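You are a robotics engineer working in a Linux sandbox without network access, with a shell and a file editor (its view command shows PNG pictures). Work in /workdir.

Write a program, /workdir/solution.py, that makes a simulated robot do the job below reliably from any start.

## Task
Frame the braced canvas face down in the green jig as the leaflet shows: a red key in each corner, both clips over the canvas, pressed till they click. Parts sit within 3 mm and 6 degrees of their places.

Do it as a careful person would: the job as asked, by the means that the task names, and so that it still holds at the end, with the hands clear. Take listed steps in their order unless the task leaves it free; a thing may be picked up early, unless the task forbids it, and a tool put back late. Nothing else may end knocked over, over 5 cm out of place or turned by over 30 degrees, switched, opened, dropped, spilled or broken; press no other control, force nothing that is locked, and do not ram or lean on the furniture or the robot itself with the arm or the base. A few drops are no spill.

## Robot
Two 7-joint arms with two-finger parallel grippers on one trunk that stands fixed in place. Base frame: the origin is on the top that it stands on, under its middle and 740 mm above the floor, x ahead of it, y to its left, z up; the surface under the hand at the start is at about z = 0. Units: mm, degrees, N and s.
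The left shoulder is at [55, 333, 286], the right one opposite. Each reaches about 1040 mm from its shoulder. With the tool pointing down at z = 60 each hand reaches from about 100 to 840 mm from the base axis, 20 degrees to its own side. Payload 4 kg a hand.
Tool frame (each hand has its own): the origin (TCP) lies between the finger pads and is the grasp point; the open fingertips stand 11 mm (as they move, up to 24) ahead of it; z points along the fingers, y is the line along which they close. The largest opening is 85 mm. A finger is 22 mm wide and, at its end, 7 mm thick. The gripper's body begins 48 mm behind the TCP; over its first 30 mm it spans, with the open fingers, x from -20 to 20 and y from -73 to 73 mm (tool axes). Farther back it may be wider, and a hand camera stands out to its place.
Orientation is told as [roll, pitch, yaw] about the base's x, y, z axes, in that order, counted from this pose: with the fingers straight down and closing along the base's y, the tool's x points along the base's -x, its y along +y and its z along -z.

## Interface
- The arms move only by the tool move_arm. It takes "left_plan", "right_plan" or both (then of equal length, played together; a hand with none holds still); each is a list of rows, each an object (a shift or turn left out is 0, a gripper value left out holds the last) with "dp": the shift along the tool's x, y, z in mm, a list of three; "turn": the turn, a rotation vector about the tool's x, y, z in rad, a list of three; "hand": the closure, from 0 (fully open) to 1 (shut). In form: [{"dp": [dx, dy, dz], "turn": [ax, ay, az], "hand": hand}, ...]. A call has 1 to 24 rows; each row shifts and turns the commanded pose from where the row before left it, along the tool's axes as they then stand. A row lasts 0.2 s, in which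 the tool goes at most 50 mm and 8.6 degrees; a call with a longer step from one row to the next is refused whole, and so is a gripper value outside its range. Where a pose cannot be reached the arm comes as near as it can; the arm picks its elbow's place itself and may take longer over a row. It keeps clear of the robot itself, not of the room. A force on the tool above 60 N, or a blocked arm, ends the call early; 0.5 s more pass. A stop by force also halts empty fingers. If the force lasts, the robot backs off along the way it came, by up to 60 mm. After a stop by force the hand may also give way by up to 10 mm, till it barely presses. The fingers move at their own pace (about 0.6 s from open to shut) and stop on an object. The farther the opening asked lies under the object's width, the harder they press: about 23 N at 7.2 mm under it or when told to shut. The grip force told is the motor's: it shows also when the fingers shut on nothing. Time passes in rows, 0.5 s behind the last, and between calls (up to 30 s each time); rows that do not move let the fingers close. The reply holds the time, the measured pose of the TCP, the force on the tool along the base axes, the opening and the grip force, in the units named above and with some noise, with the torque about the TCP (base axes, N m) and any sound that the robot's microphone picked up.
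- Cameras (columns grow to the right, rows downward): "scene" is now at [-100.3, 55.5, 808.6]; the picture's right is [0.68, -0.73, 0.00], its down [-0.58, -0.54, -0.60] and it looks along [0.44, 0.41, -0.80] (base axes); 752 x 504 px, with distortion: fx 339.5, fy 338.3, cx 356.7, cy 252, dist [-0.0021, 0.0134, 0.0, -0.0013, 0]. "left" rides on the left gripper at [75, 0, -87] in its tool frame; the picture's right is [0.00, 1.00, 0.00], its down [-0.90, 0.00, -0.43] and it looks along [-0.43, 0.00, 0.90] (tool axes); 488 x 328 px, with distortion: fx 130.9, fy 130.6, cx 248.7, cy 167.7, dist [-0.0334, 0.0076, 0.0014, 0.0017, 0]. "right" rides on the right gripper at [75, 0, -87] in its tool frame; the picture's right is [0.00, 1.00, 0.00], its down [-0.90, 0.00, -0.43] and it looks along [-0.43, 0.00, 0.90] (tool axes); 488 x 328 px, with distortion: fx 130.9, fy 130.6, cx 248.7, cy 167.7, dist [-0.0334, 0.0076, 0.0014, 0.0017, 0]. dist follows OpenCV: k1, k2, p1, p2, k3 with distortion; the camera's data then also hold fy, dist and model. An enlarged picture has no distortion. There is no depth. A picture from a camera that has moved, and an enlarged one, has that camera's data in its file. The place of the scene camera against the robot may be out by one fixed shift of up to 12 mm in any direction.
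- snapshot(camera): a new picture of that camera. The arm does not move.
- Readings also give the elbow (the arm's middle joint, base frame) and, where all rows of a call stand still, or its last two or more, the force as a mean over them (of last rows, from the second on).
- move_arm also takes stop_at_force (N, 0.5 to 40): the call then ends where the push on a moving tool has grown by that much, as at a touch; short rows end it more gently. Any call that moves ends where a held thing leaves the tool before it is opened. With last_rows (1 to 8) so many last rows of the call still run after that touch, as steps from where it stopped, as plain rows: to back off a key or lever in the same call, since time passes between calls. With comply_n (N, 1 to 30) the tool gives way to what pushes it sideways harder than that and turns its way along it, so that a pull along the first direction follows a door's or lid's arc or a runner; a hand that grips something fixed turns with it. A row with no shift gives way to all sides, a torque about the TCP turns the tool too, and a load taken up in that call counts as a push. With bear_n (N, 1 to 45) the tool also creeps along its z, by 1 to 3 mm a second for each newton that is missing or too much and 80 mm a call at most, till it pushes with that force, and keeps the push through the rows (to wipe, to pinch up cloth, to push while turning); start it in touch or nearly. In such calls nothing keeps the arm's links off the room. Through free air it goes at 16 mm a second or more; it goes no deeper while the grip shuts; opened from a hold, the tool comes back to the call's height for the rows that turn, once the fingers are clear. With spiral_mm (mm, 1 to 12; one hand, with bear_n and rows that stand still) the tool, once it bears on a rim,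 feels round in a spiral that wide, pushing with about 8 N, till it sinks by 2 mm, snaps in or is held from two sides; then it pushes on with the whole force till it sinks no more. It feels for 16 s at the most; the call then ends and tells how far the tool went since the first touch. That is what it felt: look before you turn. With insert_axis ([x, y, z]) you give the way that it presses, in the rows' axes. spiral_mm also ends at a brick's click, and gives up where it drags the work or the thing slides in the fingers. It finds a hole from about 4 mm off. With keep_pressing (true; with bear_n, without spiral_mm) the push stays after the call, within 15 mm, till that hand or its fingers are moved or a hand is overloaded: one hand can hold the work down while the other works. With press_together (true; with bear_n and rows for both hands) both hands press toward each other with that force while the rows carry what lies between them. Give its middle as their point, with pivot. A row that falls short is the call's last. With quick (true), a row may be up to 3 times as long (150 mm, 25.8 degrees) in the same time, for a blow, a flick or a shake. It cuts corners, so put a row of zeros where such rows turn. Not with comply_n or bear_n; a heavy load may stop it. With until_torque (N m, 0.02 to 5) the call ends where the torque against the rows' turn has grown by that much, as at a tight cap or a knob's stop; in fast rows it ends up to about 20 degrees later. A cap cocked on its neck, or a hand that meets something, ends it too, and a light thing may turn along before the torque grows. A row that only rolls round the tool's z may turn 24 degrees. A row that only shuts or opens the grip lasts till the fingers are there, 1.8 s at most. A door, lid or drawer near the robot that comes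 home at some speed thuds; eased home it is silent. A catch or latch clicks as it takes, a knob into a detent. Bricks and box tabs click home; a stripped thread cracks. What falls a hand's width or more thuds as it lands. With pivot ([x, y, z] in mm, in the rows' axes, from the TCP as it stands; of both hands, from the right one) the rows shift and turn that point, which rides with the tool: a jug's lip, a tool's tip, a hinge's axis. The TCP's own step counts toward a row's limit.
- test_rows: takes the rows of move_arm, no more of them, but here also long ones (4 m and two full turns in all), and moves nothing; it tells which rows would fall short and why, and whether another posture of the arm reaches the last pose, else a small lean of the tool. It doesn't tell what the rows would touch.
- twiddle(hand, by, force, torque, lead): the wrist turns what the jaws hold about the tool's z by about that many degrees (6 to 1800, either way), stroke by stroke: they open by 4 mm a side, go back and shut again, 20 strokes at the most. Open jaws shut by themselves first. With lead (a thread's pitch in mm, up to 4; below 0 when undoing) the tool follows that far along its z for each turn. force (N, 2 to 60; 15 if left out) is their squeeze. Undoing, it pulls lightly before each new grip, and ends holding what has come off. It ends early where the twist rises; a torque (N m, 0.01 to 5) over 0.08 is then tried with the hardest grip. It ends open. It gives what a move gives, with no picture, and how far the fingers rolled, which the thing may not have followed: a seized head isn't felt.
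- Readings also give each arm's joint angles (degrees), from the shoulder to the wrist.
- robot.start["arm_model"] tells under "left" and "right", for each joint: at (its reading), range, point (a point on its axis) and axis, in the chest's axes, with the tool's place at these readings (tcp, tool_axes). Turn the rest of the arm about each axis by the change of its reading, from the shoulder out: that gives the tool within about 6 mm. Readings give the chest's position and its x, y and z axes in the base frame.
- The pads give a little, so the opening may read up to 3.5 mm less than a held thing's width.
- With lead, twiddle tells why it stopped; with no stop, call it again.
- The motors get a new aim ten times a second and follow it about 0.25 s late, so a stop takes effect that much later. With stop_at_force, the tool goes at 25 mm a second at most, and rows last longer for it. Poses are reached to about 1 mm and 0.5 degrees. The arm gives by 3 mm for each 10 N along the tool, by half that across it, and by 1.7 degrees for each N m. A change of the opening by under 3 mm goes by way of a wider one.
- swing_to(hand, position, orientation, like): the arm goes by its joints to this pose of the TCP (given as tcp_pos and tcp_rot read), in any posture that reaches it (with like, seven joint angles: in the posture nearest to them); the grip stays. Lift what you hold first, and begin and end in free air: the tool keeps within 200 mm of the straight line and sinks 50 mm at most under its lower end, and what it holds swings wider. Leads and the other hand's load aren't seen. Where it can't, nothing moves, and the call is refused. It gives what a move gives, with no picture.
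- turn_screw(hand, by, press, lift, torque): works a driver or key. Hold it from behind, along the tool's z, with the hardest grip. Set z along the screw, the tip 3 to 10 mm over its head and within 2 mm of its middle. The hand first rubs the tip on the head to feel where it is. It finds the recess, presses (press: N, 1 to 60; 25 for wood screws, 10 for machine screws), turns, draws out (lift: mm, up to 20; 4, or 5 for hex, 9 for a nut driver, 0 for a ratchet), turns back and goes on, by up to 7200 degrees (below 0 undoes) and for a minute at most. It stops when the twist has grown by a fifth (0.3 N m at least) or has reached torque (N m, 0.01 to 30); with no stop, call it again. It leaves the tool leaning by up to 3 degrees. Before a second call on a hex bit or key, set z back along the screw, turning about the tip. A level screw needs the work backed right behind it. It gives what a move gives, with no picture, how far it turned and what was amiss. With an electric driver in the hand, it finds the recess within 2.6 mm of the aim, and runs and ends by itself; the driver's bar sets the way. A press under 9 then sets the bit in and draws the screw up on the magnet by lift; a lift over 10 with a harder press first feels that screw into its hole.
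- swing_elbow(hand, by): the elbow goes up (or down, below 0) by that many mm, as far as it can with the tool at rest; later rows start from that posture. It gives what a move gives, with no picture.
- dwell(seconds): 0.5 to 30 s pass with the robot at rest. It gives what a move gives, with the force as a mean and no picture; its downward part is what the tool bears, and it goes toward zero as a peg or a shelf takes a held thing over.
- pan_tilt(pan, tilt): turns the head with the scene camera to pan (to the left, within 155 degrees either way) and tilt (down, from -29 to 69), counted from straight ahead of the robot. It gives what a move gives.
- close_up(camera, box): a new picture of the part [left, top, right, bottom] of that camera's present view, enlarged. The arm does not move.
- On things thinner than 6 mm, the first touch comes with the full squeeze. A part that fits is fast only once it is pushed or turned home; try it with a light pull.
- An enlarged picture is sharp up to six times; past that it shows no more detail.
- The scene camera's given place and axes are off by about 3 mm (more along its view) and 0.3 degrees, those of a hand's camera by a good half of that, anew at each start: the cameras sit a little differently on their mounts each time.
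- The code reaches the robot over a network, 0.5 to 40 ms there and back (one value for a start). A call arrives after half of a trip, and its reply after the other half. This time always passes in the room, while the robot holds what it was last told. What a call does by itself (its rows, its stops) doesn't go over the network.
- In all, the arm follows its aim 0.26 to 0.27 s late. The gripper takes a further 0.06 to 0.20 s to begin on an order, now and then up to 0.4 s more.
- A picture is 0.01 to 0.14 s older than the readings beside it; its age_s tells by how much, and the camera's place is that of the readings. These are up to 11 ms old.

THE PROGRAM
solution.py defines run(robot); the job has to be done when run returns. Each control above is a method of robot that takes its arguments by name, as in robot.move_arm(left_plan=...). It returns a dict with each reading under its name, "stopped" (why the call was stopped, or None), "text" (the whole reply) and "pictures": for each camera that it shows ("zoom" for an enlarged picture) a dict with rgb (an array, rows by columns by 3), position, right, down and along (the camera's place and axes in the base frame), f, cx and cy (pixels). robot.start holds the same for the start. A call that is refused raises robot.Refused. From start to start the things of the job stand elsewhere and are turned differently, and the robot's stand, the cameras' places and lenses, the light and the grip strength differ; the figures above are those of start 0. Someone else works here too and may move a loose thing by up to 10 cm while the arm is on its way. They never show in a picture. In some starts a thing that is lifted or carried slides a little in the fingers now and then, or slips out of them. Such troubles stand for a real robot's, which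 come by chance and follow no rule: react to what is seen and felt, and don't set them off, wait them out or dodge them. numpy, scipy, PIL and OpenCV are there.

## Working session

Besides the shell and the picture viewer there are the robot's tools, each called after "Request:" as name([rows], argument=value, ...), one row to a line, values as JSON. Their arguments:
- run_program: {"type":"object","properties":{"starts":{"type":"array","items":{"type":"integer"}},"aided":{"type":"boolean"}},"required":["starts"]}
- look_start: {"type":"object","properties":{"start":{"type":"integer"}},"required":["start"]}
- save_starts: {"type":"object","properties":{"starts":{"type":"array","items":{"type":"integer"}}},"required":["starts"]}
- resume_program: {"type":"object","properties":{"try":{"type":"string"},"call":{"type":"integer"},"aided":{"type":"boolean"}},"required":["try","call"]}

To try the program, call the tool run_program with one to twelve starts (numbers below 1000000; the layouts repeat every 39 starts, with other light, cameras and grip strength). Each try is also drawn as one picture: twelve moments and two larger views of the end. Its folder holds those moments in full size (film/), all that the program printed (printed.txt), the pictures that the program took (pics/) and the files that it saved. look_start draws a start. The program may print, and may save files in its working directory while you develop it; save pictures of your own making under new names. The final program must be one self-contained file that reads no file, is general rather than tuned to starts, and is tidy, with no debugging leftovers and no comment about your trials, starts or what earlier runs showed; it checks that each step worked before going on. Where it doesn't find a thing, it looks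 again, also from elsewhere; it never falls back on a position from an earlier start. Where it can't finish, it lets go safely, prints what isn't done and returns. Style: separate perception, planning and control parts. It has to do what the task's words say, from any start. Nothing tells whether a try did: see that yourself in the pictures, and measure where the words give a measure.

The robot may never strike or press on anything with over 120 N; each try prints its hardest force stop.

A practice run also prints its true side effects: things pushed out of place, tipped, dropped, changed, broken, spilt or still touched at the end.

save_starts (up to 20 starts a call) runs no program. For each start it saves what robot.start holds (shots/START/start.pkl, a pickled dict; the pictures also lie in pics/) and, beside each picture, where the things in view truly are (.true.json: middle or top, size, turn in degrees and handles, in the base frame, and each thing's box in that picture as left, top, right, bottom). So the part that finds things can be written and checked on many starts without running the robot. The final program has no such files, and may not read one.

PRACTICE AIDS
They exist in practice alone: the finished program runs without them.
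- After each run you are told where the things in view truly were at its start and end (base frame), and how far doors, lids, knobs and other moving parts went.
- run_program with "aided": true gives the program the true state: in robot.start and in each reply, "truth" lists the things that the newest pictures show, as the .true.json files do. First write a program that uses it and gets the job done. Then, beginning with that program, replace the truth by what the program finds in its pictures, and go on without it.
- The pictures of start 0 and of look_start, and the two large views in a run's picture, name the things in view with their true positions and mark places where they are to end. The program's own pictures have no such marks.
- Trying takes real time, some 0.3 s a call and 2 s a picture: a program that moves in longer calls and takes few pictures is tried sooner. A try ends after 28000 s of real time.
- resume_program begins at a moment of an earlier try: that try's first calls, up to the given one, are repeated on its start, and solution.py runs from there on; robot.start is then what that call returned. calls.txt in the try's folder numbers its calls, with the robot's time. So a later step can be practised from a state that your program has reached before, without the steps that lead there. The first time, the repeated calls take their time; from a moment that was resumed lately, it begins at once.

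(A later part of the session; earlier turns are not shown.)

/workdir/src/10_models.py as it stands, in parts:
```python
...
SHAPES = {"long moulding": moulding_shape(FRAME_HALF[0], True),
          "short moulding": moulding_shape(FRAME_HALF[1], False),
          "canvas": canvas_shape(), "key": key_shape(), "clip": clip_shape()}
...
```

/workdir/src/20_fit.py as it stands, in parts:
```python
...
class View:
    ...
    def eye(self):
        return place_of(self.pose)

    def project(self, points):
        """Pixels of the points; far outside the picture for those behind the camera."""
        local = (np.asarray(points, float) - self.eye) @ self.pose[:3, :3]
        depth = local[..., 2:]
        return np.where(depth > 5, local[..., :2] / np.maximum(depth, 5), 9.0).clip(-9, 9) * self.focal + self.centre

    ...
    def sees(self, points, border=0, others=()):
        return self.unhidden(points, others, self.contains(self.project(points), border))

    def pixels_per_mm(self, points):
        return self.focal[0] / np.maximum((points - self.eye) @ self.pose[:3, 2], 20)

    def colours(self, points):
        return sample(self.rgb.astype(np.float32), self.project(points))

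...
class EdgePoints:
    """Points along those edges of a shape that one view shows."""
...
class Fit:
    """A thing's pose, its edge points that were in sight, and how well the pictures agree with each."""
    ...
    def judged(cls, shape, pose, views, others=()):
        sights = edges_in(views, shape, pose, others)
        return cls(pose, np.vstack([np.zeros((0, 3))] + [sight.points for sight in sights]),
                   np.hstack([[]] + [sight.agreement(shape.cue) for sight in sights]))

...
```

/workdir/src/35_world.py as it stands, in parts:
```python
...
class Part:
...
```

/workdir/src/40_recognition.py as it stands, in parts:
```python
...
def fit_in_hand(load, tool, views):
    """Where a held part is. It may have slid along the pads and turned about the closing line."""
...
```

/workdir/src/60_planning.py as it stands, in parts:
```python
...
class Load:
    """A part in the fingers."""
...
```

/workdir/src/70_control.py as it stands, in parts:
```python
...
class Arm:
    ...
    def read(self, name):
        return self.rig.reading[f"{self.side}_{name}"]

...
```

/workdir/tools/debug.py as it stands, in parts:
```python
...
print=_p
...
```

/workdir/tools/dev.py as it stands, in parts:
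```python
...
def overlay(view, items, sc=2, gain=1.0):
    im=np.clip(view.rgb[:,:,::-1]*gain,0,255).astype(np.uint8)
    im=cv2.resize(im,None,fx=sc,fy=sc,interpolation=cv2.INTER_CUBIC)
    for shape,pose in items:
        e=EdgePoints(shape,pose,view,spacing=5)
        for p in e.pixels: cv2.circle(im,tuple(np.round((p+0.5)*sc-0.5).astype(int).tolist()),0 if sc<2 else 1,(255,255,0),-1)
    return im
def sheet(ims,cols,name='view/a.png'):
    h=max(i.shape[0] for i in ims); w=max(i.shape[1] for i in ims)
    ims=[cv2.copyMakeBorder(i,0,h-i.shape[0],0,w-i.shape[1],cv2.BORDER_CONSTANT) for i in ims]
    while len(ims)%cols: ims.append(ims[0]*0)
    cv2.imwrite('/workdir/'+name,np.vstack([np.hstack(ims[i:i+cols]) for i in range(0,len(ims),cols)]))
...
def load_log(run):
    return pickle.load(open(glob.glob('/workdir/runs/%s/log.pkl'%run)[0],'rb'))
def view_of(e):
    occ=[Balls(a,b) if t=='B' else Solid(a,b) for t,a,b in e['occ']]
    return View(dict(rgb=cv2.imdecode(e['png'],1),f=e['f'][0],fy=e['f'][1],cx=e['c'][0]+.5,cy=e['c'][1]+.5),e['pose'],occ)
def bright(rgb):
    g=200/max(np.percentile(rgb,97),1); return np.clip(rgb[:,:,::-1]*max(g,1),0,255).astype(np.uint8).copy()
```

View /workdir/view/a.png

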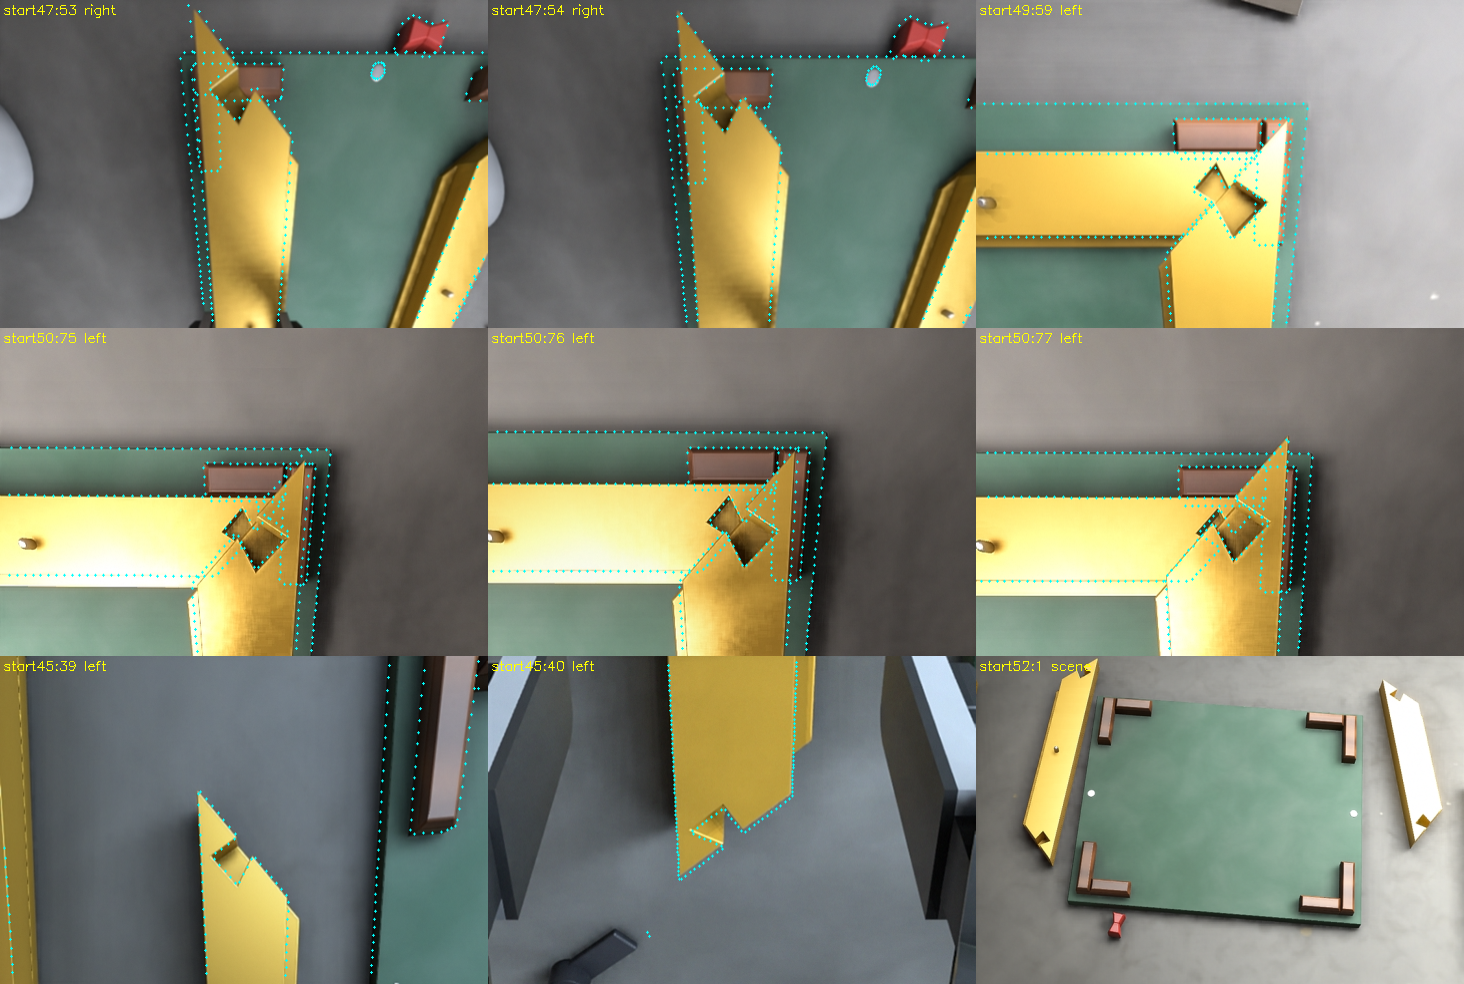

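```bash
cd /workdir; sed -n '/^\[ 150/,/^\[ 26/p' runs/018_start47/trace.txt | cut -c1-170 | head -40; grep -h mount runs/018_*/trace.txt; grep -h "inhand.*moulding" runs/018_*/trace.txt | cut -c1-120 | head -50
```

```text
[ 150| 95] Setback: a long moulding did not go into its place
[ 158| 97]   inhand long moulding 0.91:0.82/23 0.00/0 (0.6 -0.1 1.4|0.0 0.4 -0.0) [55]
[ 165| 99]   lower left 0.6 part-seat (0.1 0.0 0.6|-0.0 -0.3 0.1) F [ 0.  -0.1  0.8]
[ 168|101] PLAN long moulding right (323.8 160.0 0.0|-45.2) -> 0 (213.6 -99.7 12.0|-90.2) lean 0 gc 0.0 open 52 cost 0.9 1.0s
[ 171|105]   rec long moulding OK (323.7 159.9 0.0|-45.3) d (-0.0 -0.1 0.0|-0.1) 0.88:0.76/22 0.81/32 [56, 57]
[ 176|108]   grip 34.1 F 39 err [ 0.3  0.1 -0.1]
[ 179|109] STOPPED move_arm stopped in row 7 (right hand): the held thing left the tool; the commanded pose is now the measured one
[ 179|109]   at [array([386.6, 386.1, 609.2]), array([322.9, 159.9, 109. ])] [85.0, 0.0]
[ 179|109] Setback: stopped in row 7 (right hand): the held thing left the tool; the commanded pose is now the measured one
[ 179|114]   rec long moulding NO (317.7 154.2 0.0|-49.6) d (-0.0 0.0 0.0|0.0) 0.74:0.72/29 0.00/0 58..62
[ 179|115]   rec long moulding NO (317.9 154.0 0.0|-49.5) d (0.2 0.1 0.0|0.0) 0.89:0.78/22 0.00/0 [63]
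[ 179|115]   rec long moulding NO (317.7 154.2 0.0|-49.6) d (0.0 -0.0 0.0|-0.0) 0.74:0.72/29 0.00/0 58..62
[ 179|116]   rec long moulding NO (317.9 154.1 0.0|-49.5) d (0.2 0.1 0.0|0.1) 0.89:0.78/22 0.00/0 [64]
[ 179|116]   rec long moulding NO (317.7 154.2 0.0|-49.6) d (0.0 -0.0 0.0|-0.0) 0.74:0.72/29 0.00/0 58..62
[ 179|117]   rec long moulding NO (317.9 154.1 0.0|-49.5) d (0.2 0.1 0.0|0.0) 0.89:0.78/22 0.00/0 [65]
[ 188|120]   rec long moulding NO (317.9 154.0 0.0|-49.6) d (0.0 -0.0 0.0|-0.0) 0.77:0.70/39 0.53/10 58..67
[ 188|120]   rec long moulding NO (317.9 154.0 0.0|-49.6) d (0.0 -0.0 0.0|-0.0) 0.77:0.70/39 0.53/10 58..67
[ 188|120]   rec long moulding NO (317.9 154.0 0.0|-49.6) d (0.0 0.0 0.0|0.0) 0.77:0.70/39 0.53/10 58..67
[ 199|122]   rec long moulding OK (318.3 153.4 0.0|-49.5) d (0.0 -0.0 0.0|-0.0) 0.81:0.73/51 0.64/20 58..68
[ 199|122] FOUND True 11
[ 199|122] PLAN long moulding left (318.3 153.4 0.0|-49.5) -> 0 (213.6 -99.7 12.0|-90.2) lean 0 gc 0.0 open 52 cost 1.7 0.7s
[ 207|126]   rec long moulding OK (318.4 153.6 0.0|-49.4) d (-0.1 0.2 0.0|0.1) 0.88:0.78/31 0.63/22 [69, 70]
[ 213|129]   grip 34.0 F 40 err [-0.2 -0.6 -1. ]
[ 217|132]   inhand long moulding 0.80:0.00/0 0.78/26 (-0.2 -0.1 0.7|-0.1 -0.8 0.0) [71]
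[ 223|135]   lower left -0.5 part-seat (-0.1 0.6 -0.5|0.0 0.6 0.0) F [ 0.  -0.3  1.7]
[ 226|139]   rec long moulding OK (213.8 -99.1 12.0|-90.0) d (-0.6 0.2 0.0|0.1) 0.86:0.59/12 0.81/29 [72, 73]
[ 226|139] FITTED long moulding 0 (-0.6 0.2 0.0|0.1) 73
[ 226|139] PLAN short moulding left (276.7 -288.5 0.0|-173.6) -> 0 (295.4 7.0 12.0|179.8) lean 0 gc 0.0 open 52 cost 1.0 1.2s
[ 234|143]   rec short moulding OK (276.8 -290.2 0.0|-173.6) d (0.0 1.7 0.0|0.0) 0.86:0.79/34 0.81/28 [74, 75]
[ 239|146]   grip 33.8 F 40 err [-0.  -0.1 -0.6]
[ 245|149]   inhand short moulding 0.79:0.00/0 0.68/32 (0.1 -0.0 1.0|-0.0 -1.0 0.0) [76]
[ 249|152]   lower left 0.3 part-seat (0.3 0.2 0.3|-0.0 0.1 -0.2) F [ 1.6  0.1 -0.5]
[ 253|154]   lower left -1.0 part-seat (-0.4 -0.4 -1.0|-0.1 0.7 -0.1) F [-0.4 -0.6  2.7]
[ 256|158]   rec short moulding OK (295.9 7.8 12.0|179.8) d (-0.5 -0.8 0.0|-0.0) 0.85:0.79/33 0.81/34 [77, 78]
[ 256|158] FITTED short moulding 0 (-0.5 -0.8 0.0|-0.0) 78
[ 256|158] PLAN short moulding right (371.3 -380.6 0.0|179.8) -> 1 (294.8 -206.8 12.0|-0.2) lean 0 gc 0.0 open 52 cost 2.8 0.6s
[ 270|163]   rec short moulding OK (372.9 -382.4 0.0|179.8) d (-1.5 1.8 0.0|-0.0) 0.84:0.63/26 0.80/37 [79, 80]
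[ 275|166]   grip 33.9 F 40 err [-0.5 -0.1  0.1]
[ 283|170]   inhand short moulding 0.83:0.78/31 0.00/0 (-0.8 -0.2 0.8|-0.1 -0.8 -0.0) [81]
[ 288|173]   lower left -0.2 part-seat (0.1 0.1 -0.2|0.1 -0.2 0.0) F [ 0.8 -0.5 -0.4]
[  70| 37] mount (0.2 0.8 -0.2|0.2 -0.1 -0.0) score 0.87 jig (295.3 0.5 0.0|-89.9) 21..29
[ 610|330] mount (-0.4 0.2 2.5|0.1 -0.1 -0.0) score 0.86 jig (295.0 0.3 0.0|-89.9) 141..150
[  78| 37] mount (0.0 1.4 1.5|-0.1 -0.0 -0.0) score 0.89 jig (295.4 299.6 0.0|-90.1) 21..29
[ 395|140] mount (-1.1 -0.7 -0.7|-0.0 -0.2 -0.0) score 0.89 jig (294.9 299.7 0.0|-89.9) 78..84
[  75| 35] mount (2.3 -2.2 2.5|0.0 0.1 -0.0) score 0.85 jig (245.3 349.4 0.0|-89.9) 18..27
[  56| 37] mount (-0.4 -1.6 -5.0|-0.2 0.2 0.1) score 0.89 jig (295.1 -99.9 0.0|-90.2) 22..30
[  92| 57] mount (-0.2 0.7 2.1|-0.2 -0.1 -0.0) score 0.88 jig (295.2 -99.7 0.0|-90.2) 35..44
[  81| 44] mount (-0.5 -1.7 0.3|0.1 -0.1 -0.0) score 0.91 jig (295.2 -0.6 0.0|-90.2) 25..33
[ 344|199] mount (-0.6 1.0 0.0|-0.1 0.1 0.0) score 0.87 jig (294.6 0.1 0.0|-90.1) 73..79
[  41| 36] mount (1.3 0.7 1.9|-0.1 -0.1 -0.1) score 0.90 jig (295.1 -99.9 0.0|-89.9) 22..30
[ 337|222] mount (-0.2 0.1 -1.3|0.1 0.0 0.0) score 0.87 jig (294.9 -100.0 0.0|-90.0) 94..101
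[  61| 36] mount (-0.4 -1.6 2.9|-0.1 0.2 0.1) score 0.87 jig (294.2 -99.8 0.0|-90.2) 21..29
[ 176|108] mount (-0.6 -1.2 0.7|-0.1 0.2 0.1) score 0.85 jig (294.8 -100.1 0.0|-90.0) 58..65
[ 124| 60]   inhand long moulding 0.84:0.00/0 0.80/23 (-1.4 -0.2 -0.1|-0.1 -0.3 -0.1) [41]
[ 154| 77]   inhand long moulding 0.90:0.00/0 0.83/23 (-1.1 0.1 0.0|0.1 -0.1 -0.2) [46]
[ 205|115]   inhand short moulding 0.60:0.42/31 0.00/0 (1.4 -0.0 -0.7|-0.0 0.6 -0.1) [65]
[ 215|123]   inhand short moulding 0.61:0.46/31 0.00/0 (-1.0 0.1 0.2|0.2 -0.3 0.3) [66]
[ 231|132]   inhand short moulding 0.59:0.46/31 0.00/0 (0.3 0.0 -0.3|0.1 0.1 0.0) [67]
[ 254|146]   inhand short moulding 0.76:0.60/31 0.00/0 (-0.6 -0.1 0.2|-0.1 -0.0 -0.3) [70]
[ 296|165]   inhand short moulding 0.84:0.54/16 0.00/0 (-0.9 -0.2 0.7|-0.1 -0.3 0.2) [75]
[ 324|179]   inhand short moulding 0.80:0.74/31 0.00/0 (-1.3 0.0 0.9|0.0 -0.4 0.0) [78]
[ 278| 79]   inhand long moulding 0.89:0.00/0 0.78/21 (-0.0 0.0 10.4|0.0 0.7 0.1) [51]
[ 279| 81]   inhand long moulding 0.90:0.00/0 0.81/23 (-0.3 0.1 0.1|0.1 -0.1 0.0) [52]
[ 417|151]   inhand long moulding 0.80:0.79/23 0.00/0 (-0.3 -0.0 0.5|0.0 -0.0 -0.0) [87]
[ 443|169]   inhand short moulding 0.83:0.00/0 0.72/31 (-1.1 0.1 0.3|0.1 -0.8 0.0) [92]
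[ 479|192]   inhand short moulding 0.66:0.62/31 0.00/0 (0.9 0.4 0.7|0.4 0.1 0.4) [97]
[ 491|202]   inhand short moulding 0.74:0.55/31 0.00/0 (0.8 0.3 -1.1|0.3 2.7 0.2) [98]
[ 506|211]   inhand short moulding 0.70:0.47/32 0.00/0 (0.9 0.0 -1.0|-0.0 1.6 -0.2) [99]
[ 528|225]   inhand short moulding 0.72:0.58/31 0.00/0 (-0.7 0.1 -0.1|0.1 -0.9 0.0) [102]
[ 112| 68]   inhand long moulding 0.89:0.00/0 0.77/22 (-0.2 0.0 0.9|0.0 -0.1 0.1) [48]
[ 137| 85]   inhand long moulding 0.77:0.80/22 0.00/0 (-0.4 0.2 1.6|0.2 -1.7 0.1) [53]
[ 144| 91]   inhand long moulding 0.79:0.81/23 0.00/0 (-0.1 0.0 0.7|0.1 0.3 -0.1) [54]
[ 158| 97]   inhand long moulding 0.91:0.82/23 0.00/0 (0.6 -0.1 1.4|0.0 0.4 -0.0) [55]
[ 217|132]   inhand long moulding 0.80:0.00/0 0.78/26 (-0.2 -0.1 0.7|-0.1 -0.8 0.0) [71]
[ 245|149]   inhand short moulding 0.79:0.00/0 0.68/32 (0.1 -0.0 1.0|-0.0 -1.0 0.0) [76]
[ 283|170]   inhand short moulding 0.83:0.78/31 0.00/0 (-0.8 -0.2 0.8|-0.1 -0.8 -0.0) [81]
[ 108| 58]   inhand long moulding 0.76:0.00/0 0.71/19 (-0.4 0.1 0.1|0.1 0.1 0.1) [39]
[ 168| 85]   inhand long moulding 0.87:0.77/24 0.00/0 (-0.0 0.1 0.4|0.1 -0.1 0.1) [46]
[ 194|102]   inhand short moulding 0.74:0.00/0 0.64/32 (0.1 0.1 0.2|0.1 0.1 0.3) [51]
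[ 229|124]   inhand short moulding 0.78:0.00/0 0.68/31 (-0.7 0.2 2.0|0.1 -2.7 0.4) [59]
[ 240|132]   inhand short moulding 0.81:0.00/0 0.71/31 (-0.8 0.1 1.3|0.0 -1.9 -0.0) [60]
[ 241|134]   inhand short moulding 0.83:0.00/0 0.74/34 (0.8 -0.0 0.4|-0.0 0.3 0.1) [61]
[  60| 46]   inhand long moulding 0.84:0.66/22 0.00/0 (0.2 -0.0 0.7|-0.0 -1.1 -0.1) [33]
[ 140|103]   inhand long moulding 0.70:0.00/0 0.66/22 (-0.9 0.0 7.9|0.0 0.8 -0.2) [68]
[ 141|105]   inhand long moulding 0.70:0.00/0 0.68/23 (0.6 -0.1 -0.5|-0.1 -0.1 -0.1) [69]
[ 171|124]   inhand short moulding 0.73:0.00/0 0.68/29 (-2.4 -0.1 1.8|-0.0 -3.7 -0.0) [75]
[ 182|133]   inhand short moulding 0.77:0.00/0 0.70/31 (-0.6 -0.0 1.6|-0.0 -2.7 -0.0) [76]
[ 184|135]   inhand short moulding 0.80:0.00/0 0.73/32 (0.0 -0.0 1.1|-0.0 -0.1 -0.1) [77]
[ 203|144]   inhand short moulding 0.84:0.00/0 0.79/33 (-0.6 0.1 1.3|0.0 -1.0 0.1) [78]
[ 228|158]   inhand short moulding 0.76:0.00/0 0.68/31 (-1.2 -0.1 0.2|-0.1 -0.3 -0.1) [81]
[ 265|179]   inhand short moulding 0.73:0.00/0 0.63/31 (0.0 0.2 0.7|0.1 -1.2 -0.1) [86]
[ 105| 70]   inhand long moulding 0.87:0.00/0 0.78/23 (0.2 -0.0 0.3|-0.0 -0.3 0.1) [49]
[ 134| 87]   inhand long moulding 0.78:0.00/0 0.74/16 (0.6 -0.0 0.5|-0.0 -0.2 0.0) [54]
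[ 194|119]   inhand short moulding 0.79:0.68/31 0.00/0 (-0.0 0.0 0.4|0.0 -0.1 0.0) [69]
[ 225|139]   inhand short moulding 0.84:0.77/31 0.00/0 (0.1 -0.1 0.2|-0.1 -0.7 -0.1) [74]
```

```bash
cd /workdir; cat > /tmp/t10.py <<'E'
exec(open('/workdir/tools/dev.py').read())
ims=[]
for run,i in (('018_start50',75),('018_start49',59),('018_start47',53)):
    L=load_log(run)['log']; e=L[i]; v=view_of(e); k,T=e['load']; sh=SHAPES[k]
    load=Load(Part(k,np.eye(4)),None,T,None)
    f=fit_in_hand(load,e['tool'],[v])
    j=Fit.judged(sh,e['tool']@T,[v])
    print(run,j.score,f.score)
    for P in (e['tool']@T,f.pose):
        im=overlay(v,[(sh,P)],2)
        c=v.project(EdgePoints(sh,P,v).points).mean(0)*2
        x=int(np.clip(c[0]-190,0,976-380)); ims.append(im[120:656,x:x+380] if i!=53 else im[0:536,x:x+380])
sheet(ims,3+3 if 0 else 4)
E
timeout 200 python3 /tmp/t10.py
```

```text
018_start50 0.1935495364751118 0.7341988295572618
018_start49 0.5369365040663168 0.7837178263594562
018_start47 0.4830999716403057 0.7744320375770585
```

View /workdir/view/a.png

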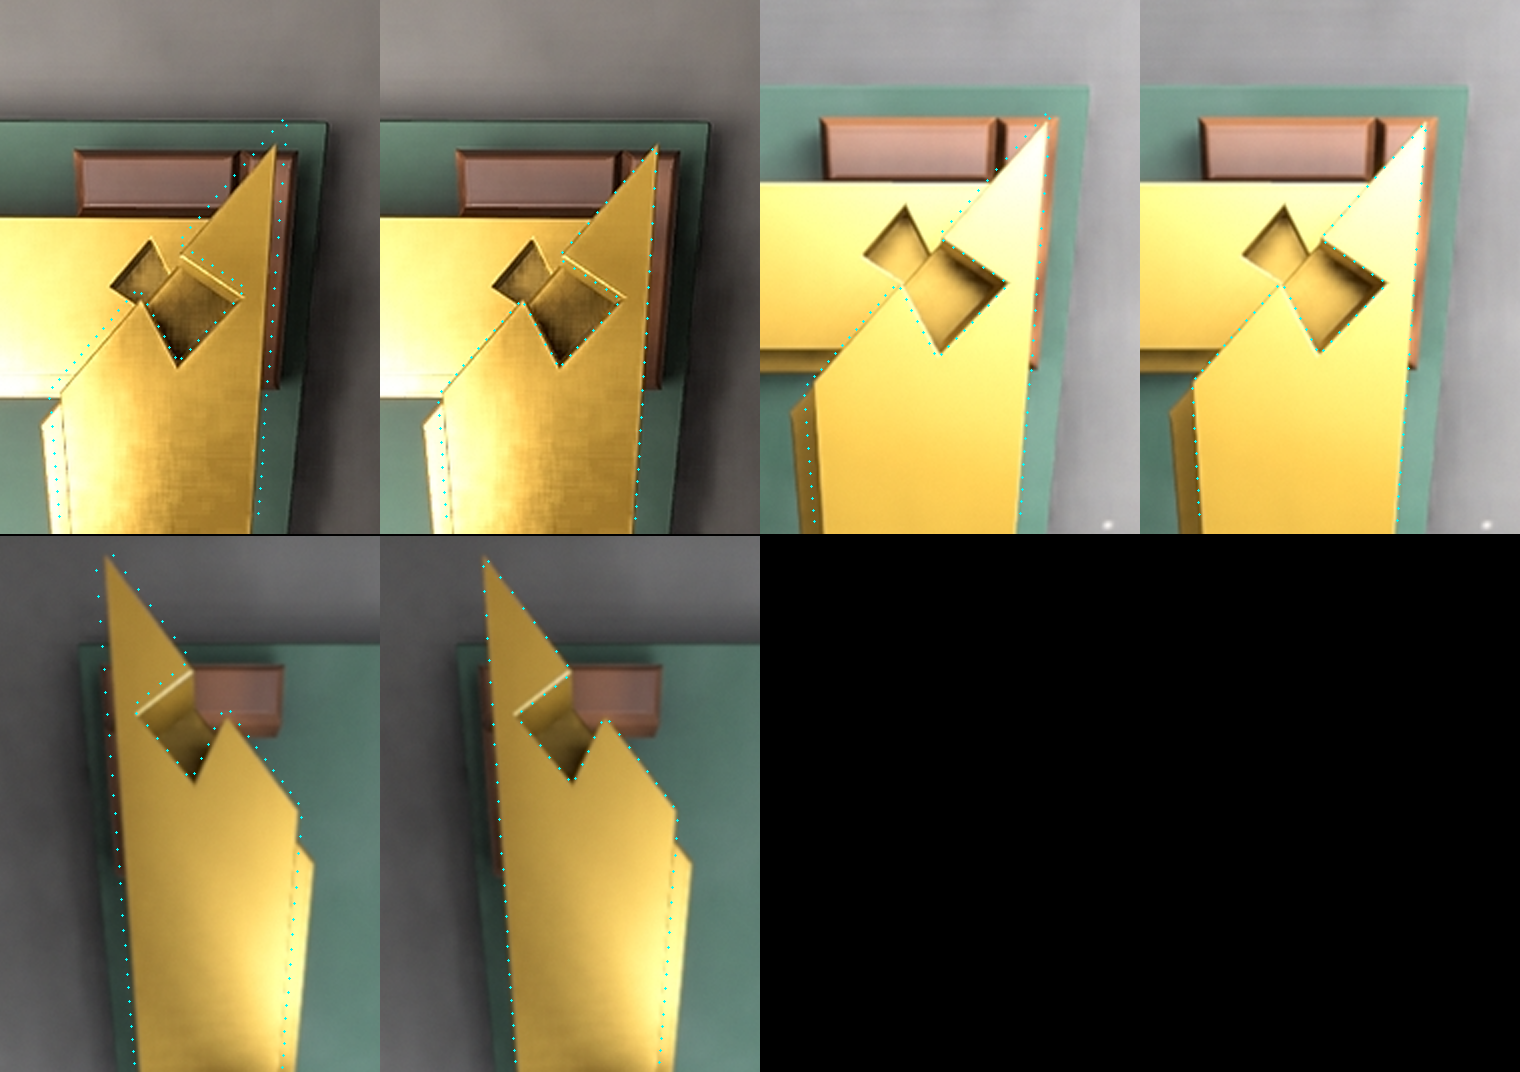

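```bash
cd /workdir; cat > /tmp/t11.py <<'E'
exec(open('/workdir/tools/dev.py').read())
ims=[]
for run,pt in (('018_start50',(462,89,6)),('018_start58',(320,123,6))):
    L=load_log(run)['log']; c=[]
    for i,e in enumerate(L):
        v=view_of(e); p=np.array([pt],float)
        if v.sees(p,10)[0]:
            col=v.colours(p)[0]
            if col[0]>1.3*col[1]: c.append((v.pixels_per_mm(p)[0],i))
    c.sort(reverse=True); print(run,len(L),c[:8])
    for s,i in c[:4]:
        v=view_of(L[i]); x,y=v.project(np.array(pt,float)); r=22*s
        im=cv2.getRectSubPix(bright(v.rgb),(int(2*r),int(2*r)),(float(x),float(y)))
        im=cv2.resize(im,(330,330),interpolation=cv2.INTER_CUBIC); cv2.putText(im,'%s:%d'%(run,i),(3,14),0,0.45,(0,255,255),1); ims.append(im)
for run,i in (('018_start50',103),('018_start58',77),('018_start58',78),('018_start58',80)):
    v=view_of(load_log(run)['log'][i]); im=bright(v.rgb)[64:264,144:344]; ims.append(cv2.resize(im,(330,330),interpolation=cv2.INTER_CUBIC))
sheet(ims,4)
E
timeout 300 python3 /tmp/t11.py; grep -n -A12 "inhand key.* 10.9" runs/018_start58/trace.txt | cut -c1-170
```

```text
018_start50 240 [(np.float64(1.1884590110984747), 213), (np.float64(0.9872233426374301), 173), (np.float64(0.9864719929577274), 211), (np.float64(0.9738761340945834), 214), (np.float64(0.9642040216466656), 194), (np.float64(0.8452018611949644), 212), (np.float64(0.7978926236964222), 203), (np.float64(0.7631497707499235), 233)]
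018_start58 250 [(np.float64(3.8951345973005997), 233), (np.float64(3.8928536762897634), 152), (np.float64(3.8918054164410725), 240), (np.float64(3.888972557435403), 247)]
73:[ 255|157]   inhand key 0.83:0.83/45 (-6.5 -0.4 10.9|0.0 3.8 -0.2) [78]
74-[ 255|157] Setback: the key has slid in the fingers
75-[ 256|159]   inhand key 0.84:0.84/45 (-0.2 0.1 -0.5|0.0 -0.0 0.0) [79]
76-[ 256|160]   frame (1.1 -0.6 0.0|-0.0) (-0.4 -0.8 0.0|0.0) (-0.4 -0.9 0.0|0.0) (-0.3 -0.4 0.0|0.0) [80]
77-[ 261|163]   lower left -2.0 part-seat (0.2 -0.3 -2.0|-0.1 -0.1 0.0) F [-0.4  0.3  0.1]
78-[ 267|168]   press 6.5 F [ 0.7 -0.2  0.8]
79-[ 269|169] Setback: a key has not gone down into its pockets
80-[ 280|178] see [547.2 183.3   0. ] 1 left 87
81-[ 280|179] FOUND False 10
82-[ 296|198] see [ 142.6 -511.5    0. ] 165 right 102
83-[ 304|204] see [ 99.1 429.2   0. ] 33 right 106
84-[ 312|207] see [  82.1 -392.9    0. ] 18 right 107
85-[ 321|210] see [-14.6   2.4   0. ] 14 right 108
```

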